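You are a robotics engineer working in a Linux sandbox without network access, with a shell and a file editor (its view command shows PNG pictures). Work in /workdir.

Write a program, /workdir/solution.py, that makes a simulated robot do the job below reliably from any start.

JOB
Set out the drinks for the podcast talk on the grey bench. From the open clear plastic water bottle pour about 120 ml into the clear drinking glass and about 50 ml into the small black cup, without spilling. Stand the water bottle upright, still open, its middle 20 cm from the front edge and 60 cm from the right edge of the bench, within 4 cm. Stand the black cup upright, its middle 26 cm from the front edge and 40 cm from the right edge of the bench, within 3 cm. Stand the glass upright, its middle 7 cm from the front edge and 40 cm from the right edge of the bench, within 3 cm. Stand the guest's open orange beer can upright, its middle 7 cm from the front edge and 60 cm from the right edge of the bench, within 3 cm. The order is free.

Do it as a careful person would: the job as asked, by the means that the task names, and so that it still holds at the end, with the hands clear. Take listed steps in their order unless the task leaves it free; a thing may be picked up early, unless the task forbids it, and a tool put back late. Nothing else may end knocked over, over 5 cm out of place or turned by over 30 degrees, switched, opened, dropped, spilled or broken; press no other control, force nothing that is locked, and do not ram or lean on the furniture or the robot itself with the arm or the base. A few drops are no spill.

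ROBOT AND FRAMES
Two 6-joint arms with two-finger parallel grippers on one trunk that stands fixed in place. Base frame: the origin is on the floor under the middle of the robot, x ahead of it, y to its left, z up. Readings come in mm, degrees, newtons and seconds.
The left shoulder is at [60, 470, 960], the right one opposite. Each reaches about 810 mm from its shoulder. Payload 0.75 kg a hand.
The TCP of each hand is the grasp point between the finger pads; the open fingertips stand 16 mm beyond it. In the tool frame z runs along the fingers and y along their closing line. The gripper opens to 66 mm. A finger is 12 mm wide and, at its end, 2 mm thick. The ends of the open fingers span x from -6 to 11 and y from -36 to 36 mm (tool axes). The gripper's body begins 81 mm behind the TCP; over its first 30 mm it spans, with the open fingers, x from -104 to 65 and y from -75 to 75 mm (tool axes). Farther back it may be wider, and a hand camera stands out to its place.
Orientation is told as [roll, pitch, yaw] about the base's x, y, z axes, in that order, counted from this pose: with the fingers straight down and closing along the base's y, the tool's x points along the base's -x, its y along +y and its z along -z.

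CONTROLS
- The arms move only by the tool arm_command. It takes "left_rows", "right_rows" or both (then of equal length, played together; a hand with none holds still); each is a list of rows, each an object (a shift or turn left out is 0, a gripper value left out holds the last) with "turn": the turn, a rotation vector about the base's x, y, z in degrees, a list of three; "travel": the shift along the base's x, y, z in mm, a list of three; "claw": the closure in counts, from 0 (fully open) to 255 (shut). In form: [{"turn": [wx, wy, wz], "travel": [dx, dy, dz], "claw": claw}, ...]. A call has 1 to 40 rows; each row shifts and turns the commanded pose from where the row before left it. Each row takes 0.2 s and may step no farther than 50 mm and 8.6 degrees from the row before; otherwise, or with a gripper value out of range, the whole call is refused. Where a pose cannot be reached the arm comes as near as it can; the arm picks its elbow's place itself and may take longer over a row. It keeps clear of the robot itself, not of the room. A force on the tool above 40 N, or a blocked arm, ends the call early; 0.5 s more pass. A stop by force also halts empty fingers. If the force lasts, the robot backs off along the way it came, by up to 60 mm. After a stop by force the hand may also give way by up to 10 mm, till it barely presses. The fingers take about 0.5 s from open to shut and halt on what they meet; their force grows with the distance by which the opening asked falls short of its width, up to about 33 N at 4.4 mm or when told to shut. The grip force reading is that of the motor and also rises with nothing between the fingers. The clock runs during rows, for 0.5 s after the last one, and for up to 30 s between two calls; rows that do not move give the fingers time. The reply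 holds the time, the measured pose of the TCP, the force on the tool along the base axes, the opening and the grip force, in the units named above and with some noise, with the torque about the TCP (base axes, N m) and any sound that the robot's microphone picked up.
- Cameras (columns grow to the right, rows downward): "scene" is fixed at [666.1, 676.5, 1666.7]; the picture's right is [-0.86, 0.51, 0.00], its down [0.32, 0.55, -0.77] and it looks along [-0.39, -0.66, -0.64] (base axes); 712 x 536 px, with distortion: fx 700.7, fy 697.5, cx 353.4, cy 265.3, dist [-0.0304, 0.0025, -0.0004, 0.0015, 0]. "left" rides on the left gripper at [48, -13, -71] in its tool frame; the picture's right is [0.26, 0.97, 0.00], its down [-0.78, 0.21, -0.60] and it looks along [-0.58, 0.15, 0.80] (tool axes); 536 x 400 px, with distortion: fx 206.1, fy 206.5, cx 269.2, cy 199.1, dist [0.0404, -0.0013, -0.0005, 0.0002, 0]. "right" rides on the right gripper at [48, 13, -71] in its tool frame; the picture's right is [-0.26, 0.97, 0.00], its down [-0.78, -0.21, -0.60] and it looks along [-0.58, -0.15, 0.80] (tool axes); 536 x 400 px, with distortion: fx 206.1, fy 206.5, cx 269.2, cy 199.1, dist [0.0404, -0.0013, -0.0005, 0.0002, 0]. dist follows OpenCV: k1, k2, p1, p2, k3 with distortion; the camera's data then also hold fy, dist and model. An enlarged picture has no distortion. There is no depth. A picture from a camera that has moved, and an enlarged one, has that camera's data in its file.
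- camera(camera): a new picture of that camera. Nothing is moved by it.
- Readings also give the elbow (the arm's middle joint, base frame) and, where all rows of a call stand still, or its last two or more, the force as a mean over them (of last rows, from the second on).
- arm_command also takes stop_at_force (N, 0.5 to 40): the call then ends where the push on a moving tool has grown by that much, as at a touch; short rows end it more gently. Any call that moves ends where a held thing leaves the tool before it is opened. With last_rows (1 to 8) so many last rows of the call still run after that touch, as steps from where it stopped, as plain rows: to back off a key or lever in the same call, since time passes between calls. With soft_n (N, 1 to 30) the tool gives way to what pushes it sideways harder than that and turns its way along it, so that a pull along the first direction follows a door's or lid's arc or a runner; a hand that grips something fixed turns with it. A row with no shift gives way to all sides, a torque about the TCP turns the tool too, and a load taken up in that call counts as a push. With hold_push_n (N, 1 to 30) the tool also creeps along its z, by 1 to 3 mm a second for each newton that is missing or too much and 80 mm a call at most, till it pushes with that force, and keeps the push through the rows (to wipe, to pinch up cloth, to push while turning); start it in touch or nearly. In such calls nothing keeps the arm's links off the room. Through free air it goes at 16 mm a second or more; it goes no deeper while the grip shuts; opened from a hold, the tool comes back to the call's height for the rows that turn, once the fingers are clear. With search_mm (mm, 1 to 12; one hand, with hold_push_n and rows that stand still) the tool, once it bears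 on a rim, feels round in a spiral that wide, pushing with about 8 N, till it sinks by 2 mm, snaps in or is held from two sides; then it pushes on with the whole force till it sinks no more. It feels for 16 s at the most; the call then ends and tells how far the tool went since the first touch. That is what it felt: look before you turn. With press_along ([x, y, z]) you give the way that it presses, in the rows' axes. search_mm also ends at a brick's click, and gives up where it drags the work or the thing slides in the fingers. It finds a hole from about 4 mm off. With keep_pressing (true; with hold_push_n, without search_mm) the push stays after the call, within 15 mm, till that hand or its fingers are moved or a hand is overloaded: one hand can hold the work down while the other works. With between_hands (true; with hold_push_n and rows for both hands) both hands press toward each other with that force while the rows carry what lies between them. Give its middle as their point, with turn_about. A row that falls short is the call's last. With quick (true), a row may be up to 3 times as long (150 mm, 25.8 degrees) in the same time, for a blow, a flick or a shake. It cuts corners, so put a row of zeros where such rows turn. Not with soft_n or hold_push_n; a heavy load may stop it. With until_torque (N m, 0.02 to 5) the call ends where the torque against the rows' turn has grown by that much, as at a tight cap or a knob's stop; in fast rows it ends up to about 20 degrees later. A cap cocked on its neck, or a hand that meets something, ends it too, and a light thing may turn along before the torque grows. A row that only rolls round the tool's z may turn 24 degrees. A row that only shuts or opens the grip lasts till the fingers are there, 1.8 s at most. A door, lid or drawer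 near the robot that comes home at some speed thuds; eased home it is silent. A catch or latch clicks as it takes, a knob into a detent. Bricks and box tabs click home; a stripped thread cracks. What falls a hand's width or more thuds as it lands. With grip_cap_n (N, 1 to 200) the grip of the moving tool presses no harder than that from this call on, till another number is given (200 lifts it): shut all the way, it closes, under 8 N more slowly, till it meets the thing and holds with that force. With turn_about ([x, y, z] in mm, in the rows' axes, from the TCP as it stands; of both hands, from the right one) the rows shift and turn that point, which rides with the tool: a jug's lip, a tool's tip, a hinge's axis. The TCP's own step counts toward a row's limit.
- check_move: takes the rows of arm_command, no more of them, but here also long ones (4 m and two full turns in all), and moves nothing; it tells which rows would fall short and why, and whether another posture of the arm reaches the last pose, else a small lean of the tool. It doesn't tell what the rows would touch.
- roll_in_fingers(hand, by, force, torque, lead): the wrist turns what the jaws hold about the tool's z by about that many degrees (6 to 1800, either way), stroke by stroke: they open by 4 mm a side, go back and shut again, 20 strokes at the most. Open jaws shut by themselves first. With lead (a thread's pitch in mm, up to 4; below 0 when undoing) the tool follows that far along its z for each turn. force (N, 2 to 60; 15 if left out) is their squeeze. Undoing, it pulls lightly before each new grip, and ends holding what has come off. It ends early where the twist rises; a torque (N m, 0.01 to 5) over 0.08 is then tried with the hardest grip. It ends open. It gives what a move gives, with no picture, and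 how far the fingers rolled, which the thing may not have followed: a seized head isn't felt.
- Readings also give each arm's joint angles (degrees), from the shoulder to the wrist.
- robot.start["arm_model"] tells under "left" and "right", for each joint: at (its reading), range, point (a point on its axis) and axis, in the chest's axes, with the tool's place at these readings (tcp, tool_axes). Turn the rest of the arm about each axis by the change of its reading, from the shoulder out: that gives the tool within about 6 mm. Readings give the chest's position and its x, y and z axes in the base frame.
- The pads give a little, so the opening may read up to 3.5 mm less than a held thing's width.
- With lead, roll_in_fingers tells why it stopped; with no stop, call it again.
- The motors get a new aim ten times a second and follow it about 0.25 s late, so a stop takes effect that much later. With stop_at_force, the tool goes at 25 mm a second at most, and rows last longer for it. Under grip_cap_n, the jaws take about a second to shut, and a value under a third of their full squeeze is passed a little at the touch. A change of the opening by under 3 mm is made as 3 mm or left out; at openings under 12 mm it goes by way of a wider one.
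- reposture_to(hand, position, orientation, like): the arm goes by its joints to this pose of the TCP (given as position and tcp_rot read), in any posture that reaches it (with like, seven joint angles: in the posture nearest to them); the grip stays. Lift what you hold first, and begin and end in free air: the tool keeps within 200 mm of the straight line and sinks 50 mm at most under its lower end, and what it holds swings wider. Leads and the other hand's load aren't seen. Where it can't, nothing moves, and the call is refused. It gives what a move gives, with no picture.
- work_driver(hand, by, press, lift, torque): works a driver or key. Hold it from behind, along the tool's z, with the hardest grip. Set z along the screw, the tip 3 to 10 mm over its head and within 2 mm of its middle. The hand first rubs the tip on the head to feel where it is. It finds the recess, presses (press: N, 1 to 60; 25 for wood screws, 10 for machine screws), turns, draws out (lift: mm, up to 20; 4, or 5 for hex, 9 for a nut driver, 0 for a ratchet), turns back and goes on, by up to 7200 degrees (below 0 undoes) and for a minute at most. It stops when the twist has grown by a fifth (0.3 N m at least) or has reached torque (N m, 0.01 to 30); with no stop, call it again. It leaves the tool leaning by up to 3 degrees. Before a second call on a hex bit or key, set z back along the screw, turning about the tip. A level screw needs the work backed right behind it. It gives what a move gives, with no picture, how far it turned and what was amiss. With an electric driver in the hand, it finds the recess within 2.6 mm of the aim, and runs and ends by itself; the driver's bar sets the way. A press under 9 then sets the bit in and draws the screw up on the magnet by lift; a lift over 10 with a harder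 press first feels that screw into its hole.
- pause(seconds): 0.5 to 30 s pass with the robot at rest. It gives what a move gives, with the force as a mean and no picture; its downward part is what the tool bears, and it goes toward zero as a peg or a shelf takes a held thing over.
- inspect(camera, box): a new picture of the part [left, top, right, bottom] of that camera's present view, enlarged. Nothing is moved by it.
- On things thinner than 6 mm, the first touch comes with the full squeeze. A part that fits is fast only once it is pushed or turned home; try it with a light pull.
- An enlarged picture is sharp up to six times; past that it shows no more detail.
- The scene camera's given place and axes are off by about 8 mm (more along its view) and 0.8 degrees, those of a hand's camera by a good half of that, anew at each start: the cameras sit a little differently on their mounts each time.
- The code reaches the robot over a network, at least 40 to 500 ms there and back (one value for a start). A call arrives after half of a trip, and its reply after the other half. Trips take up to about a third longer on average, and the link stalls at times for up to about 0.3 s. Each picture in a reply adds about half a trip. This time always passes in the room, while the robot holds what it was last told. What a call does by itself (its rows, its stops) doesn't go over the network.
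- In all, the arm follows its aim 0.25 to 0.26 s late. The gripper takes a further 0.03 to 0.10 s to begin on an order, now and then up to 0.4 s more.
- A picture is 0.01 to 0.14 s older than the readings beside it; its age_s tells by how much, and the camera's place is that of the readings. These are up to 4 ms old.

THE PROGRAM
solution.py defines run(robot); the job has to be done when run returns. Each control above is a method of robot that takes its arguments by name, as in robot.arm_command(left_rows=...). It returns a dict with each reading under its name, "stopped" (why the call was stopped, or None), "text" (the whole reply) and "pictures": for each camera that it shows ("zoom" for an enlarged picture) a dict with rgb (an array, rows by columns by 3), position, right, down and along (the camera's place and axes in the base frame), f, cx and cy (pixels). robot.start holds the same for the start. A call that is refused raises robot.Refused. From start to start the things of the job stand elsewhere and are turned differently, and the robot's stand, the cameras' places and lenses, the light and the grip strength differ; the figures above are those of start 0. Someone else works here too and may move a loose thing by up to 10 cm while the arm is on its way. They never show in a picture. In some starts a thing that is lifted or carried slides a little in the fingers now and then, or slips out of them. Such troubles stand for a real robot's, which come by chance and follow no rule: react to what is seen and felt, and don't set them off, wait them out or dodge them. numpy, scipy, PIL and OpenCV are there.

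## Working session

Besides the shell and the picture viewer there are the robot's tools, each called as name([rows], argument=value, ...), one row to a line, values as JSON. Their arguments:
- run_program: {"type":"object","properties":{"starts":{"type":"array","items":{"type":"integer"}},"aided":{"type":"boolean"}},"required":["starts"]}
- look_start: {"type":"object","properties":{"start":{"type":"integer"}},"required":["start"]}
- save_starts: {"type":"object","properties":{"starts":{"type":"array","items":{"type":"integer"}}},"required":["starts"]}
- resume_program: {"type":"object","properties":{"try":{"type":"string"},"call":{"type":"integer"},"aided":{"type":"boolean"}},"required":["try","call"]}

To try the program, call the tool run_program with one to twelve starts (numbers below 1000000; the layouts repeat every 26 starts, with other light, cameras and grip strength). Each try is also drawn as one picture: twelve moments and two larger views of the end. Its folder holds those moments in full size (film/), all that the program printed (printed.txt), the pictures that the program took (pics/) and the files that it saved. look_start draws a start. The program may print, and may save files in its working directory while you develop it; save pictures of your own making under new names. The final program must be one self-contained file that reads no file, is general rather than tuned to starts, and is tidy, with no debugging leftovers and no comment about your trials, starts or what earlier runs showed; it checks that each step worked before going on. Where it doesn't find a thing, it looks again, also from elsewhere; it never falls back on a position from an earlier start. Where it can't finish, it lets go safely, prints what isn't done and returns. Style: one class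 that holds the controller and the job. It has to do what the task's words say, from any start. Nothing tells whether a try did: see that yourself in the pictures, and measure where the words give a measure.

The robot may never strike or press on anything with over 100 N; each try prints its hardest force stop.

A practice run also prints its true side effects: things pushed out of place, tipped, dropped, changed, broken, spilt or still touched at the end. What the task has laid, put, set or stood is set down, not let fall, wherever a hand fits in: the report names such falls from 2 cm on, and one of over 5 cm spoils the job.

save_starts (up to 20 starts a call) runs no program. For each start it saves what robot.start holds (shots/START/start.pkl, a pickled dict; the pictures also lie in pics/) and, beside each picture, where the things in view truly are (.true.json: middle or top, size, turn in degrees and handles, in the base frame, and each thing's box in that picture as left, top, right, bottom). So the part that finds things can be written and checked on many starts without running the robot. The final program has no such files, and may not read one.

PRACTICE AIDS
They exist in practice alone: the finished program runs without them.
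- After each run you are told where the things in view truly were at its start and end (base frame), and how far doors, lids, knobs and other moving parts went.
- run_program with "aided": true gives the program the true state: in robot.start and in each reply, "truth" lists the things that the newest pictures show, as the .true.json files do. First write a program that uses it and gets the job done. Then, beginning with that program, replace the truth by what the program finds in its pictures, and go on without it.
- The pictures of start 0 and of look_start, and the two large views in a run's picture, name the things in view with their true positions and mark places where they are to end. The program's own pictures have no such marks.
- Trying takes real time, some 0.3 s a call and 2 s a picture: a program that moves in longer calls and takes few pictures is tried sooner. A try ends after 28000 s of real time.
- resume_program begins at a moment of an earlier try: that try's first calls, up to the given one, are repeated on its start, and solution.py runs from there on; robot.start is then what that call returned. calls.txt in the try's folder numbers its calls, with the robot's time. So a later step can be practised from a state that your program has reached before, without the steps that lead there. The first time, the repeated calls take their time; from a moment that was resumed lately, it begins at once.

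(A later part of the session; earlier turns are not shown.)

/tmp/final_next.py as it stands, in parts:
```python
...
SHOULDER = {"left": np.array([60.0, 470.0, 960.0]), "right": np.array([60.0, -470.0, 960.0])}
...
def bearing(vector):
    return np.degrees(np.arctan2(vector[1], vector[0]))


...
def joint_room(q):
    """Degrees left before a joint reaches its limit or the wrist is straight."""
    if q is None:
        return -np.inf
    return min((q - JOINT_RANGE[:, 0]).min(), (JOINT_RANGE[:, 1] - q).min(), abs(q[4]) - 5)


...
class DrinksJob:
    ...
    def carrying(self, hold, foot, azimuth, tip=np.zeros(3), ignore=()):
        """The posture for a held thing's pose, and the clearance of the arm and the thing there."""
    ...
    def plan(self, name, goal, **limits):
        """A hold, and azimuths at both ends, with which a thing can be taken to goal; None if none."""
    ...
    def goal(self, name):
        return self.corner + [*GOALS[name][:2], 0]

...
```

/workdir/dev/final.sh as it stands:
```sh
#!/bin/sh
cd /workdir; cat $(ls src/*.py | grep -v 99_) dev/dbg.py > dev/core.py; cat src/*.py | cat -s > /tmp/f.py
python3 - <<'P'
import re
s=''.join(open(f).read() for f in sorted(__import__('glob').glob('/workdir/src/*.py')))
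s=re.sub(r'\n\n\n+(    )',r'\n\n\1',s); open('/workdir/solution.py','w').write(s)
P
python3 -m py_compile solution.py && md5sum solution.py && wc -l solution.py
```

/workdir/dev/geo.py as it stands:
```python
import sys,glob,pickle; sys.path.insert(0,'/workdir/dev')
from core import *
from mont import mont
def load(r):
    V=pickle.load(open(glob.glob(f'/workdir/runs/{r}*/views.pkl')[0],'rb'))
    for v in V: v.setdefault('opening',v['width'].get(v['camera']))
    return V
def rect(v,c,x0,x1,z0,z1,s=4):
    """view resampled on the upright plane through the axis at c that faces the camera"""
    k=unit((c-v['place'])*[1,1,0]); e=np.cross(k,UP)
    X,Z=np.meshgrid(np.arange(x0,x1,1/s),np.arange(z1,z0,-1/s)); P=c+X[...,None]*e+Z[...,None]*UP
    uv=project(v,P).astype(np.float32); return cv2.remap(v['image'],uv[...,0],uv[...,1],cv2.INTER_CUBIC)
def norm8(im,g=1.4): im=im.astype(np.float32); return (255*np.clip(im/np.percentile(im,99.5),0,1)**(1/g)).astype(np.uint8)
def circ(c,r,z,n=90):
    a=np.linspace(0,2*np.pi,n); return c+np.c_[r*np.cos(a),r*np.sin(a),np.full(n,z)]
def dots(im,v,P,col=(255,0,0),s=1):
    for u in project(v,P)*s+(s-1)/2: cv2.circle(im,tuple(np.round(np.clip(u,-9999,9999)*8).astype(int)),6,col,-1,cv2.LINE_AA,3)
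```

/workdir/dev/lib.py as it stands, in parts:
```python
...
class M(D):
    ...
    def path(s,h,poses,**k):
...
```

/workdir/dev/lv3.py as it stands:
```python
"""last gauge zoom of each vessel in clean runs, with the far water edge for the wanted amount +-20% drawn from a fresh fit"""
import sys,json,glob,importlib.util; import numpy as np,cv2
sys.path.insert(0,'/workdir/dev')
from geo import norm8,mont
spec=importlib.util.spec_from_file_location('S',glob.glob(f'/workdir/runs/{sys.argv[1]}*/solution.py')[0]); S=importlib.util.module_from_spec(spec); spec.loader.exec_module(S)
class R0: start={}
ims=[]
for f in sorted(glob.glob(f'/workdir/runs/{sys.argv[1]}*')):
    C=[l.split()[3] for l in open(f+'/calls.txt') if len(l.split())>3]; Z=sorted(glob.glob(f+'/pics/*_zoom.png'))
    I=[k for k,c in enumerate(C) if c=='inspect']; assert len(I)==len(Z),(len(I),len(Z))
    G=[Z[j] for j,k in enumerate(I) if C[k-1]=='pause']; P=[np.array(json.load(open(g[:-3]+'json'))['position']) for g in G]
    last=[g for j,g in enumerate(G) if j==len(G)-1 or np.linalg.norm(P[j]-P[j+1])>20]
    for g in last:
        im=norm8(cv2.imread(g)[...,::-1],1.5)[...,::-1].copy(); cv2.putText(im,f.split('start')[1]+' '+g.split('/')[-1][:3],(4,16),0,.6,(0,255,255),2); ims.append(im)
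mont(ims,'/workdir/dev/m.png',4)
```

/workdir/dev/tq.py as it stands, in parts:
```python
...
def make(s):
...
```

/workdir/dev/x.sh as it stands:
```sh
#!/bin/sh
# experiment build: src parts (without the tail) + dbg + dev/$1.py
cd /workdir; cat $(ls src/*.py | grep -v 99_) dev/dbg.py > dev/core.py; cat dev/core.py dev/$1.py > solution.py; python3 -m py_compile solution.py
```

```bash
cd /workdir; sh dev/x.sh e18; python3 dev/tq.py 'range(0,26,3)' | cut -c1-230; cat > /tmp/t.py <<'P'
import sys; sys.path.insert(0,'/workdir/dev')
from tq import *
J=make(5)
for n in ('glass','bottle','can'):
  J=make(5); out=[]
  if n!='glass': J.at['glass']=J.goal('glass'); J.at['cup']=J.goal('cup')
  else: J.at['cup']=J.goal('cup')+[0,250,0]
  for k in range(7):
    h,a,b=J.plan(n,J.goal(n)); J.vain_tries.append((J.at[n],a)); out.append((h['hand'][0],round(a-bearing(J.at[n]-SHOULDER[h['hand']])),h['far'],round(joint_room(J.carrying(h,J.at[n],a)[0]))))
  print(n,out)
P
python3 /tmp/t.py; sh dev/final.sh; awk 'length>120' solution.py; cp solution.py /tmp/final_next.py
```

```text
0 [ 290. -600.] | cup r d60 s-1 0 q82 >0 q79 | gla r d60 s+1 0 q65 >0 q65 | bot r d10 s+0 -15 q55 >-55 q55 | bot r d10 s+0 -15 q91 [g 35/70 v259/20] [c -10/70 v259/42] >-15 q82 | can l d45 s+0 0 q134 >0 q90  7s
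3 [ 290. -700.] | cup r d60 s+1 0 q105 >0 q90 | gla r d60 s-1 0 q59 >0 q59 | bot r d10 s+0 -15 q84 [g 30/70 v259/20] [c 20/75 v419/42] >-15 q95 | can l d45 s+0 0 q84 >0 q62  6s
6 [ 240. -650.] | gla r d60 s-1 0 q78 >0 q78 | cup r d60 s-1 40 q102 >0 q97 | bot r d10 s+0 -15 q91 [g 30/70 v259/20] [c 15/75 v259/42] >-15 q97 | can l d45 s+0 0 q117 >0 q84  7s
9 [ 390. -700.] | cup r d60 s-1 0 q94 >[150 490]0 q83 | gla r d60 s-1 0 q52 >0 q52 | cup r d60 s+1 -30 q74 >0 q59 | bot r d10 s+0 -15 q86 [g 35/70 v259/20] [c 35/75 v419/39] >-15 q59 | can l d35 s+0 20 q100 >0 q53  8s
12 [ 290. -700.] | gla r d60 s+1 0 q63 >0 q63 | cup r d60 s-1 40 q98 >0 q90 | bot r d10 s+0 -15 q95 [g 30/70 v259/20] [c 35/70 v379/42] >-15 q91 | can l d45 s+0 0 q103 >0 q62  6s
15 [ 290. -750.] | cup r d60 s-1 0 q122 >[150 490]0 q110 | gla r d60 s-1 0 q82 >0 q82 | cup r d60 s+1 -30 q102 >0 q94 | bot r d10 s+0 -25 q106 [g 30/70 v259/20] [c 35/70 v499/42] >-15 q92 | can l d35 s+0 10 q97 >0 q57  8s
18 [ 240. -650.] | cup r d60 s-1 0 q119 >0 q97 | gla r d60 s-1 -30 q63 >0 q63 | bot r d10 s+0 -15 q87 [g 30/70 v259/20] [c -15/70 v259/42] >-15 q100 | can l d45 s+0 0 q129 >0 q84  6s
21 [ 240. -650.] | cup r d60 s-1 0 q127 >0 q97 | gla r d60 s-1 0 q71 >0 q71 | bot r d10 s+0 -15 q101 [g 30/70 v259/20] [c -15/70 v259/42] >-15 q100 | can l d45 s+0 0 q127 >0 q84  6s
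24 [ 290. -600.] | gla r d60 s-1 0 q65 >0 q65 | cup r d60 s+1 -50 q84 >0 q69 | bot r d10 s+0 15 q56 >54 q56 | bot r d10 s+0 -25 q86 [g 35/70 v259/20] [c -10/70 v259/42] >-15 q79 | can l d45 s+0 0 q109 >0 q90  6s
glass [('r', 0, 0, 43), ('r', 20, 0, 38), ('r', -20, 0, 45), ('r', -40, 0, 44), ('r', 40, 0, 44), ('r', 0, 0, 43), ('r', 20, 0, 38)]
bottle [('r', -25, 0, 33), ('r', -25, 0, 33), ('r', -45, 0, 31), ('r', -25, 0, 33), ('r', -45, 0, 31), ('r', -25, 0, 33), ('r', -45, 0, 31)]
can [('l', 0, 0, 17), ('l', 20, 0, 29), ('l', -20, 0, 29), ('l', 40, 0, 47), ('l', -40, 0, 47), ('l', 0, 0, 17), ('l', 20, 0, 29)]
25cfe92ce240a660f2b40526842a4545  solution.py
1323 solution.py
```

```bash
cd /workdir; cat > dev/chk.py <<'P'
"""paste-free check: end positions vs goals from 'name x y' lists is done by hand; this prints layout corners"""
import sys
C={}
for l in open('/tmp/real.txt'):
    k=int(l.split()[0]); C[k]=[float(x) for x in l.split('[')[1].split(']')[0].split()]
G={"bottle":(200,600),"glass":(70,400),"cup":(260,400),"can":(70,600)}
for a in sys.argv[1:]:
    s,*v=[int(x) for x in a.split(',')]; c=C[s%26]
    print(s,s%26,c,{n:round(((v[2*i]-c[0]-g[0])**2+(v[2*i+1]-c[1]-g[1])**2)**.5) for i,(n,g) in enumerate(G.items())})
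P
```

```text
(no output)
```

run_program(starts=[6028,6035,6042,6049])

```text
start 6028: the program ran to its end; ended at 771 s after 378 calls; force stops 0; side effects: none; picture: runs/057_start6028/film.png
truly, at the start (base frame, mm): water bottle middle [538.0, -69.0, 1021.0], turned -67.0 degrees; glass middle [472.0, -251.0, 961.0], turned -160.0 degrees; mixing cup middle [285.0, -136.0, 940.0], turned -73.0 degrees; open beer can middle [308.0, 29.0, 972.0], turned 91.0 degrees; green spray bottle trigger middle [628.0, 424.0, 1105.0], turned to -0.0 degrees (shut 0.0, open 20.0); green spray bottle middle [598.0, 413.0, 1032.0], turned -160.0 degrees; foam windscreen middle [600.0, 695.0, 1126.0], turned -90.0 degrees; cutting comb middle [615.0, 550.0, 917.0], turned 0.0 degrees; desk microphone middle [600.0, 695.0, 1022.0], turned -90.0 degrees; neck brush middle [700.0, 475.0, 980.0], turned -90.0 degrees; hair dryer middle [617.0, 218.0, 942.0], turned -90.0 degrees
truly, at the end (base frame, mm): water bottle middle [434.0, -99.0, 1021.0], turned -66.0 degrees; glass middle [310.0, -302.0, 961.0], turned -148.0 degrees; mixing cup middle [499.0, -300.0, 940.0], turned -106.0 degrees; open beer can middle [312.0, -100.0, 972.0], turned 86.0 degrees; lid middle [500.0, 30.0, 921.0], turned -90.0 degrees; face towel middle [471.0, -526.0, 918.0], its own corners [[316.0, -367.0, 918.0], [313.0, -670.0, 921.0], [617.0, -678.0, 918.0], [619.0, -376.0, 918.0]], 100% lying open
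truly, parts that move: green spray bottle trigger turns from 0 (shut) to 20 (open) degrees: -0 at the start, -0 to -0 on the way, -0 at the end; stock cabinet top drawer slides from 0 (shut) to 430 (open) mm: 0 at the start, 0 to 0 on the way, 0 at the end; towel warmer door turns from 0 (shut) to 88 (open) degrees: -0 at the start, -0 to -0 on the way, -0 at the end; UV steriliser door turns from 0 (shut) to 88 (open) degrees: -0 at the start, -0 to -0 on the way, -0 at the end; UV steriliser power key slides from 0 (shut) to 2 (open) mm: -0 at the start, -0 to -0 on the way, -0 at the end; towel warmer power key slides from 0 (shut) to 2 (open) mm: -0 at the start, -0 to -0 on the way, -0 at the end; hair dryer switch slides from 0 (shut) to 12 (open) mm: 0 at the start, 0 to 0 on the way, 0 at the end; stock cabinet second drawer slides from 0 (shut) to 430 (open) mm: 0 at the start, 0 to 0 on the way, 0 at the end
Done: 121 ml in the glass, 55 ml in the cup.

start 6035: the program ran to its end; ended at 426 s after 283 calls; force stops 0; side effects: none; picture: runs/057_start6035/film.png
truly, at the start (base frame, mm): water bottle middle [591.0, -81.0, 1021.0], turned -48.0 degrees; glass middle [612.0, -233.0, 961.0], turned 45.0 degrees; mixing cup middle [479.0, -292.0, 940.0], turned 171.0 degrees; open beer can middle [433.0, 26.0, 972.0], turned 73.0 degrees; green spray bottle trigger middle [678.0, 424.0, 1105.0], turned to -0.0 degrees (shut 0.0, open 20.0); green spray bottle middle [648.0, 413.0, 1032.0], turned -160.0 degrees; foam windscreen middle [650.0, 695.0, 1126.0], turned -90.0 degrees; face towel middle [521.0, -526.0, 918.0], its own corners [[366.0, -367.0, 918.0], [363.0, -670.0, 921.0], [667.0, -678.0, 918.0], [669.0, -376.0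, 918.0]], 100% lying open; desk microphone middle [650.0, 695.0, 1022.0], turned -90.0 degrees; cutting comb middle [665.0, 550.0, 917.0], turned 0.0 degrees
truly, at the end (base frame, mm): water bottle middle [492.0, -100.0, 1021.0], turned -43.0 degrees; glass middle [363.0, -302.0, 961.0], turned 48.0 degrees; mixing cup middle [552.0, -304.0, 940.0], turned 169.0 degrees; open beer can middle [362.0, -102.0, 972.0], turned 62.0 degrees; face towel middle [521.0, -526.0, 918.0], its own corners [[366.0, -367.0, 918.0], [363.0, -670.0, 921.0], [667.0, -678.0, 918.0], [669.0, -376.0, 918.0]], 100% lying open
truly, parts that move: green spray bottle trigger turns from 0 (shut) to 20 (open) degrees: -0 at the start, -0 to -0 on the way, -0 at the end; towel warmer door turns from 0 (shut) to 88 (open) degrees: -0 at the start, -0 to -0 on the way, -0 at the end; UV steriliser door turns from 0 (shut) to 88 (open) degrees: -0 at the start, -0 to -0 on the way, -0 at the end; UV steriliser power key slides from 0 (shut) to 2 (open) mm: -0 at the start, -0 to -0 on the way, -0 at the end; hair dryer switch slides from 0 (shut) to 12 (open) mm: 0 at the start, 0 to 0 on the way, 0 at the end; stock cabinet top drawer slides from 0 (shut) to 430 (open) mm: 0 at the start, 0 to 0 on the way, 0 at the end; stock cabinet second drawer slides from 0 (shut) to 430 (open) mm: 0 at the start, 0 to 0 on the way, 0 at the end; towel warmer power key slides from 0 (shut) to 2 (open) mm: -0 at the start, -0 to -0 on the way, -0 at the end
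Done: 115 ml in the glass, 48 ml in the cup.

start 6042: the program ran to its end; ended at 529 s after 375 calls; force stops 0; side effects: none; picture: runs/057_start6042/film.png
truly, at the start (base frame, mm): water bottle middle [552.0, 12.0, 1021.0], turned 144.0 degrees; glass middle [598.0, -145.0, 961.0], turned 144.0 degrees; mixing cup middle [410.0, -163.0, 940.0], turned -173.0 degrees; open beer can middle [364.0, 99.0, 972.0], turned 64.0 degrees; face towel middle [521.0, -426.0, 918.0], its own corners [[366.0, -267.0, 918.0], [363.0, -570.0, 921.0], [667.0, -578.0, 918.0], [669.0, -276.0, 918.0]], 100% lying open; green spray bottle trigger middle [678.0, 524.0, 1105.0], turned to -0.0 degrees (shut 0.0, open 20.0); green spray bottle middle [647.0, 513.0, 1032.0], turned -160.0 degrees; hair dryer middle [667.0, 318.0, 942.0], turned -90.0 degrees
truly, at the end (base frame, mm): water bottle middle [490.0, -3.0, 1021.0], turned 167.0 degrees; glass middle [364.0, -202.0, 961.0], turned 157.0 degrees; mixing cup middle [548.0, -201.0, 940.0], turned -128.0 degrees; open beer can middle [364.0, 1.0, 972.0], turned 57.0 degrees; lid middle [550.0, 130.0, 921.0], turned -90.0 degrees; face towel middle [521.0, -426.0, 918.0], its own corners [[366.0, -267.0, 918.0], [363.0, -570.0, 921.0], [667.0, -578.0, 918.0], [669.0, -276.0, 918.0]], 100% lying open
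truly, parts that move: green spray bottle trigger turns from 0 (shut) to 20 (open) degrees: -0 at the start, -0 to -0 on the way, -0 at the end; towel warmer door turns from 0 (shut) to 88 (open) degrees: -0 at the start, -0 to -0 on the way, -0 at the end; UV steriliser power key slides from 0 (shut) to 2 (open) mm: -0 at the start, -0 to -0 on the way, -0 at the end; UV steriliser door turns from 0 (shut) to 88 (open) degrees: -0 at the start, -0 to -0 on the way, -0 at the end; towel warmer power key slides from 0 (shut) to 2 (open) mm: -0 at the start, -0 to -0 on the way, -0 at the end; hair dryer switch slides from 0 (shut) to 12 (open) mm: 0 at the start, 0 to 0 on the way, 0 at the end; stock cabinet top drawer slides from 0 (shut) to 430 (open) mm: 0 at the start, 0 to 0 on the way, 0 at the end; stock cabinet second drawer slides from 0 (shut) to 430 (open) mm: 0 at the start, 0 to 0 on the way, 0 at the end
Done: 118 ml in the glass, 52 ml in the cup.

start 6049: the program ran to its end; ended at 450 s after 302 calls; force stops 0; side effects: none; picture: runs/057_start6049/film.png
truly, at the start (base frame, mm): water bottle middle [533.0, -26.0, 1021.0], turned -26.0 degrees; glass middle [553.0, -163.0, 961.0], turned 28.0 degrees; mixing cup middle [357.0, -153.0, 940.0], turned -98.0 degrees; open beer can middle [440.0, 156.0, 972.0], turned 53.0 degrees; green spray bottle trigger middle [678.0, 474.0, 1105.0], turned to -0.0 degrees (shut 0.0, open 20.0); green spray bottle middle [647.0, 463.0, 1032.0], turned -160.0 degrees; foam windscreen middle [650.0, 745.0, 1126.0], turned -90.0 degrees; hair dryer middle [667.0, 268.0, 942.0], turned -90.0 degrees
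truly, at the end (base frame, mm): water bottle middle [487.0, -50.0, 1021.0], turned -26.0 degrees; glass middle [359.0, -249.0, 961.0], turned 37.0 degrees; mixing cup middle [546.0, -254.0, 940.0], turned -110.0 degrees; open beer can middle [362.0, -55.0, 972.0], turned 32.0 degrees; face towel middle [521.0, -476.0, 918.0], its own corners [[366.0, -317.0, 918.0], [363.0, -620.0, 921.0], [667.0, -628.0, 918.0], [669.0, -326.0, 918.0]], 100% lying open; lid middle [550.0, 80.0, 921.0], turned -90.0 degrees
truly, parts that move: green spray bottle trigger turns from 0 (shut) to 20 (open) degrees: -0 at the start, -0 to -0 on the way, -0 at the end; towel warmer door turns from 0 (shut) to 88 (open) degrees: -0 at the start, -0 to -0 on the way, -0 at the end; UV steriliser door turns from 0 (shut) to 88 (open) degrees: -0 at the start, -0 to -0 on the way, -0 at the end; UV steriliser power key slides from 0 (shut) to 2 (open) mm: -0 at the start, -0 to -0 on the way, -0 at the end; hair dryer switch slides from 0 (shut) to 12 (open) mm: 0 at the start, 0 to 0 on the way, 0 at the end; stock cabinet top drawer slides from 0 (shut) to 430 (open) mm: 0 at the start, 0 to 0 on the way, 0 at the end; stock cabinet second drawer slides from 0 (shut) to 430 (open) mm: 0 at the start, 0 to 0 on the way, 0 at the end; towel warmer power key slides from 0 (shut) to 2 (open) mm: -0 at the start, -0 to -0 on the way, -0 at the end
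Done: 118 ml in the glass, 51 ml in the cup.
```

```bash
cd /workdir; python3 dev/chk.py 6028,434,-99,310,-302,499,-300,312,-100 6035,492,-100,363,-302,552,-304,362,-102 6042,490,-3,364,-202,548,-201,364,1 6049,487,-50,359,-249,546,-254,362,-55; python3 dev/lv3.py 057; cat runs/057_start6028/printed.txt; awk '{printf "%s:%s ", $1, substr($4,1,3)}' runs/057_start6028/calls.txt | sed 's/[0-9]*://g' | fold -w 220; awk 'NR>1 && $2-p>12{print $0, $2-p} {p=$2}' runs/057_start6028/calls.txt
```

```text
6028 22 [240.0, -700.0] {'bottle': 6, 'glass': 2, 'cup': 1, 'can': 2}
6035 3 [290.0, -700.0] {'bottle': 2, 'glass': 4, 'cup': 4, 'can': 3}
6042 10 [290.0, -600.0] {'bottle': 3, 'glass': 4, 'cup': 2, 'can': 4}
6049 17 [290.0, -650.0] {'bottle': 3, 'glass': 1, 'cup': 6, 'can': 5}
Done: 121 ml in the glass, 55 ml in the cup.
rep cam rep cam rep cam rep cam rep cam rep cam rep cam rep cam rep cam rep rep cam rep cam rep cam rep cam rep cam rep cam rep cam rep cam rep cam rep rep ins ins ins rep rep ins ins ins arm ins arm arm ins arm ins ins 
ins arm arm arm arm arm arm arm arm arm arm arm rep rep ins ins ins rep rep ins ins ins arm ins arm arm arm arm arm ins arm ins ins ins arm arm arm arm arm arm arm arm arm arm arm rep rep ins ins ins rep rep ins ins ins 
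arm ins arm arm arm arm ins arm ins ins ins cam arm arm cam arm cam arm rep arm ins arm ins cam arm pau arm pau ins cam arm pau arm pau ins cam arm pau arm pau ins cam arm pau arm pau ins pau ins cam arm pau arm pau ins 
pau ins cam arm pau arm pau ins pau ins cam arm rep ins ins cam arm cam arm arm arm arm arm arm arm arm rep rep ins ins ins rep rep ins ins ins arm ins arm arm arm arm ins arm ins ins ins cam arm arm cam arm cam arm rep 
arm ins arm ins cam arm pau arm pau ins pau ins cam arm pau arm pau ins pau ins cam arm pau arm pau ins pau ins cam arm pau arm pau ins pau ins cam arm pau arm pau ins pau ins arm rep cam arm cam arm rep arm ins arm ins 
cam arm pau arm pau ins pau ins cam arm pau arm pau ins pau ins cam arm pau arm pau ins pau ins cam arm pau arm pau ins pau ins cam arm pau arm pau ins pau ins cam arm pau arm pau ins pau ins cam arm pau arm pau ins pau 
ins arm rep cam arm cam arm arm arm arm arm arm arm arm rep rep ins ins ins rep rep ins ins ins arm ins arm ins arm ins ins ins arm arm arm arm arm arm arm arm arm arm arm rep rep ins ins ins 38 89.0 s reposture_to 32.7
```

View /workdir/dev/m.png

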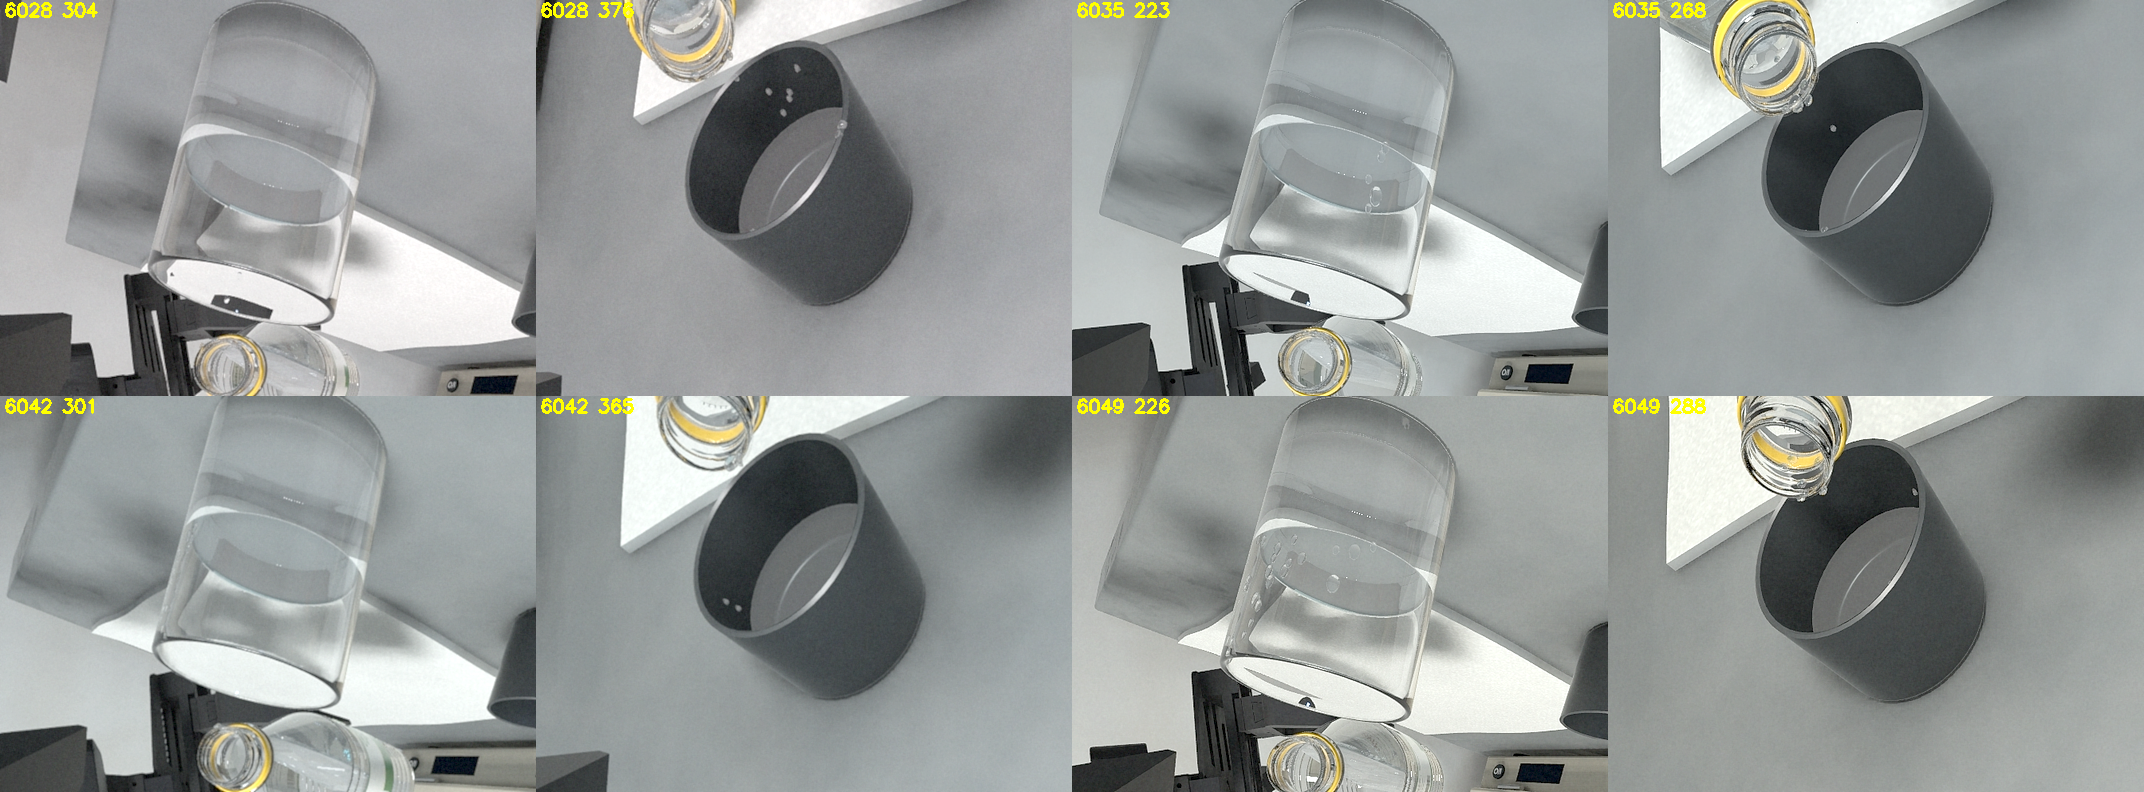

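run_program(starts=[6056,6063,6070,6077])

```text
start 6056: the program ran to its end; ended at 497 s after 336 calls; force stops 0; side effects: none; picture: runs/058_start6056/film.png
truly, at the start (base frame, mm): water bottle middle [574.0, 52.0, 1021.0], turned -153.0 degrees; glass middle [538.0, -137.0, 961.0], turned -165.0 degrees; mixing cup middle [379.0, -120.0, 940.0], turned 64.0 degrees; open beer can middle [369.0, 106.0, 972.0], turned 115.0 degrees; green spray bottle trigger middle [678.0, 524.0, 1105.0], turned to -0.0 degrees (shut 0.0, open 20.0); green spray bottle middle [648.0, 513.0, 1032.0], turned -160.0 degrees; hair dryer middle [667.0, 318.0, 942.0], turned -90.0 degrees; face towel middle [521.0, -426.0, 918.0], its own corners [[366.0, -267.0, 918.0], [363.0, -570.0, 921.0], [667.0, -578.0, 918.0], [669.0, -276.0, 918.0]], 100% lying open
truly, at the end (base frame, mm): water bottle middle [491.0, -3.0, 1021.0], turned -107.0 degrees; glass middle [370.0, -198.0, 961.0], turned -155.0 degrees; mixing cup middle [548.0, -203.0, 940.0], turned 90.0 degrees; open beer can middle [361.0, -4.0, 972.0], turned 107.0 degrees; lid middle [550.0, 130.0, 921.0], turned -90.0 degrees; face towel middle [521.0, -426.0, 918.0], its own corners [[366.0, -267.0, 918.0], [363.0, -570.0, 921.0], [667.0, -578.0, 918.0], [669.0, -276.0, 918.0]], 100% lying open
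truly, parts that move: green spray bottle trigger turns from 0 (shut) to 20 (open) degrees: -0 at the start, -0 to -0 on the way, -0 at the end; towel warmer door turns from 0 (shut) to 88 (open) degrees: -0 at the start, -0 to -0 on the way, -0 at the end; stock cabinet top drawer slides from 0 (shut) to 430 (open) mm: 0 at the start, 0 to 0 on the way, 0 at the end; UV steriliser power key slides from 0 (shut) to 2 (open) mm: -0 at the start, -0 to -0 on the way, -0 at the end; UV steriliser door turns from 0 (shut) to 88 (open) degrees: -0 at the start, -0 to -0 on the way, -0 at the end; towel warmer power key slides from 0 (shut) to 2 (open) mm: -0 at the start, -0 to -0 on the way, -0 at the end; hair dryer switch slides from 0 (shut) to 12 (open) mm: 0 at the start, 0 to 0 on the way, 0 at the end; stock cabinet second drawer slides from 0 (shut) to 430 (open) mm: 0 at the start, 0 to 0 on the way, 0 at the end
Done: 123 ml in the glass, 48 ml in the cup.

start 6063: the program ran to its end; ended at 501 s after 350 calls; force stops 0; side effects: none; picture: runs/058_start6063/film.png
truly, at the start (base frame, mm): water bottle middle [526.0, -39.0, 1021.0], turned -171.0 degrees; glass middle [559.0, -173.0, 961.0], turned 91.0 degrees; mixing cup middle [436.0, -202.0, 940.0], turned 159.0 degrees; open beer can middle [327.0, 229.0, 972.0], turned 6.0 degrees; face towel middle [521.0, -426.0, 918.0], its own corners [[366.0, -267.0, 918.0], [363.0, -570.0, 921.0], [667.0, -578.0, 918.0], [669.0, -276.0, 918.0]], 100% lying open; green spray bottle trigger middle [678.0, 524.0, 1105.0], turned to -0.0 degrees (shut 0.0, open 20.0); green spray bottle middle [647.0, 513.0, 1032.0], turned -160.0 degrees; hair dryer middle [667.0, 318.0, 942.0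], turned -90.0 degrees
truly, at the end (base frame, mm): water bottle middle [487.0, -5.0, 1021.0], turned -172.0 degrees; glass middle [363.0, -201.0, 961.0], turned 106.0 degrees; mixing cup middle [552.0, -195.0, 940.0], turned -146.0 degrees; open beer can middle [367.0, -8.0, 972.0], turned -8.0 degrees; lid middle [550.0, 130.0, 921.0], turned -90.0 degrees; face towel middle [521.0, -426.0, 918.0], its own corners [[366.0, -267.0, 918.0], [363.0, -570.0, 921.0], [667.0, -578.0, 918.0], [669.0, -276.0, 918.0]], 100% lying open
truly, parts that move: green spray bottle trigger turns from 0 (shut) to 20 (open) degrees: -0 at the start, -0 to -0 on the way, -0 at the end; towel warmer door turns from 0 (shut) to 88 (open) degrees: -0 at the start, -0 to -0 on the way, -0 at the end; stock cabinet top drawer slides from 0 (shut) to 430 (open) mm: 0 at the start, 0 to 0 on the way, 0 at the end; UV steriliser power key slides from 0 (shut) to 2 (open) mm: -0 at the start, -0 to -0 on the way, -0 at the end; UV steriliser door turns from 0 (shut) to 88 (open) degrees: -0 at the start, -0 to -0 on the way, -0 at the end; towel warmer power key slides from 0 (shut) to 2 (open) mm: -0 at the start, -0 to -0 on the way, -0 at the end; hair dryer switch slides from 0 (shut) to 12 (open) mm: 0 at the start, 0 to 0 on the way, 0 at the end; stock cabinet second drawer slides from 0 (shut) to 430 (open) mm: 0 at the start, 0 to 0 on the way, 0 at the end
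Done: 124 ml in the glass, 47 ml in the cup.

start 6070: the program ran to its end; ended at 538 s after 304 calls; force stops 0; side effects: none; picture: runs/058_start6070/film.png
truly, at the start (base frame, mm): water bottle middle [520.0, -55.0, 1021.0], turned -52.0 degrees; glass middle [617.0, -293.0, 961.0], turned 73.0 degrees; mixing cup middle [469.0, -305.0, 940.0], turned -103.0 degrees; open beer can middle [351.0, 59.0, 972.0], turned -178.0 degrees; green spray bottle trigger middle [678.0, 424.0, 1105.0], turned to -0.0 degrees (shut 0.0, open 20.0); green spray bottle middle [648.0, 413.0, 1032.0], turned -160.0 degrees; foam windscreen middle [650.0, 695.0, 1126.0], turned -90.0 degrees; face towel middle [521.0, -526.0, 918.0], its own corners [[366.0, -367.0, 918.0], [363.0, -670.0, 921.0], [667.0, -678.0, 918.0], [669.0, -376.0, 918.0]], 100% lying open; cutting comb middle [665.0, 550.0, 917.0], turned 0.0 degrees; desk microphone middle [650.0, 695.0, 1022.0], turned -90.0 degrees
truly, at the end (base frame, mm): water bottle middle [490.0, -98.0, 1021.0], turned -33.0 degrees; glass middle [359.0, -295.0, 961.0], turned 79.0 degrees; mixing cup middle [551.0, -304.0, 940.0], turned -135.0 degrees; open beer can middle [364.0, -99.0, 972.0], turned 169.0 degrees; face towel middle [521.0, -526.0, 918.0], its own corners [[366.0, -367.0, 918.0], [363.0, -670.0, 921.0], [667.0, -678.0, 918.0], [669.0, -376.0, 918.0]], 100% lying open
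truly, parts that move: green spray bottle trigger turns from 0 (shut) to 20 (open) degrees: -0 at the start, -0 to -0 on the way, -0 at the end; towel warmer door turns from 0 (shut) to 88 (open) degrees: -0 at the start, -0 to -0 on the way, -0 at the end; stock cabinet top drawer slides from 0 (shut) to 430 (open) mm: 0 at the start, 0 to 0 on the way, 0 at the end; UV steriliser door turns from 0 (shut) to 88 (open) degrees: -0 at the start, -0 to -0 on the way, -0 at the end; UV steriliser power key slides from 0 (shut) to 2 (open) mm: -0 at the start, -0 to -0 on the way, -0 at the end; hair dryer switch slides from 0 (shut) to 12 (open) mm: 0 at the start, 0 to 0 on the way, 0 at the end; stock cabinet second drawer slides from 0 (shut) to 430 (open) mm: 0 at the start, 0 to 0 on the way, 0 at the end; towel warmer power key slides from 0 (shut) to 2 (open) mm: -0 at the start, -0 to -0 on the way, -0 at the end
Done: 116 ml in the glass, 51 ml in the cup.

start 6077: the program ran to its end; ended at 603 s after 362 calls; force stops 0; side effects: none; picture: runs/058_start6077/film.png
truly, at the start (base frame, mm): water bottle middle [659.0, -101.0, 1021.0], turned -133.0 degrees; glass middle [543.0, -219.0, 961.0], turned -34.0 degrees; mixing cup middle [418.0, -259.0, 940.0], turned -101.0 degrees; work bench top [710.0, 250.0, 915.0], turned -90.0 degrees; open beer can middle [395.0, 130.0, 972.0], turned -19.0 degrees; green spray bottle middle [697.0, 463.0, 1032.0], turned -160.0 degrees; green spray bottle trigger middle [728.0, 474.0, 1105.0], turned to -0.0 degrees (shut 0.0, open 20.0)
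truly, at the end (base frame, mm): water bottle middle [539.0, -56.0, 1021.0], turned -144.0 degrees; glass middle [413.0, -258.0, 961.0], turned -23.0 degrees; mixing cup middle [600.0, -251.0, 940.0], turned -108.0 degrees; work bench top [710.0, 250.0, 915.0], turned -90.0 degrees; open beer can middle [411.0, -53.0, 972.0], turned -30.0 degrees; face towel middle [571.0, -476.0, 918.0], its own corners [[416.0, -317.0, 918.0], [413.0, -620.0, 921.0], [717.0, -628.0, 918.0], [719.0, -326.0, 918.0]], 100% lying open
truly, parts that move: green spray bottle trigger turns from 0 (shut) to 20 (open) degrees: -0 at the start, -0 to -0 on the way, -0 at the end; towel warmer door turns from 0 (shut) to 88 (open) degrees: -0 at the start, -0 to -0 on the way, -0 at the end; UV steriliser door turns from 0 (shut) to 88 (open) degrees: -0 at the start, -0 to -0 on the way, -0 at the end; UV steriliser power key slides from 0 (shut) to 2 (open) mm: -0 at the start, -0 to -0 on the way, -0 at the end; hair dryer switch slides from 0 (shut) to 12 (open) mm: 0 at the start, 0 to 0 on the way, 0 at the end; stock cabinet top drawer slides from 0 (shut) to 430 (open) mm: 0 at the start, 0 to 0 on the way, 0 at the end; stock cabinet second drawer slides from 0 (shut) to 430 (open) mm: 0 at the start, 0 to 0 on the way, 0 at the end; towel warmer power key slides from 0 (shut) to 2 (open) mm: -0 at the start, -0 to -0 on the way, -0 at the end
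Done: 119 ml in the glass, 51 ml in the cup.
```

```bash
cd /workdir; python3 dev/chk.py 6056,491,-3,370,-198,548,-203,361,-4 6063,487,-5,363,-201,552,-195,367,-8 6070,490,-98,359,-295,551,-304,364,-99 6077,539,-56,413,-258,600,-251,411,-53; python3 dev/lv3.py 058
```

```text
6056 24 [290.0, -600.0] {'bottle': 3, 'glass': 10, 'cup': 4, 'can': 4}
6063 5 [290.0, -600.0] {'bottle': 6, 'glass': 3, 'cup': 5, 'can': 11}
6070 12 [290.0, -700.0] {'bottle': 2, 'glass': 5, 'cup': 4, 'can': 4}
6077 19 [340.0, -650.0] {'bottle': 6, 'glass': 9, 'cup': 1, 'can': 3}
```

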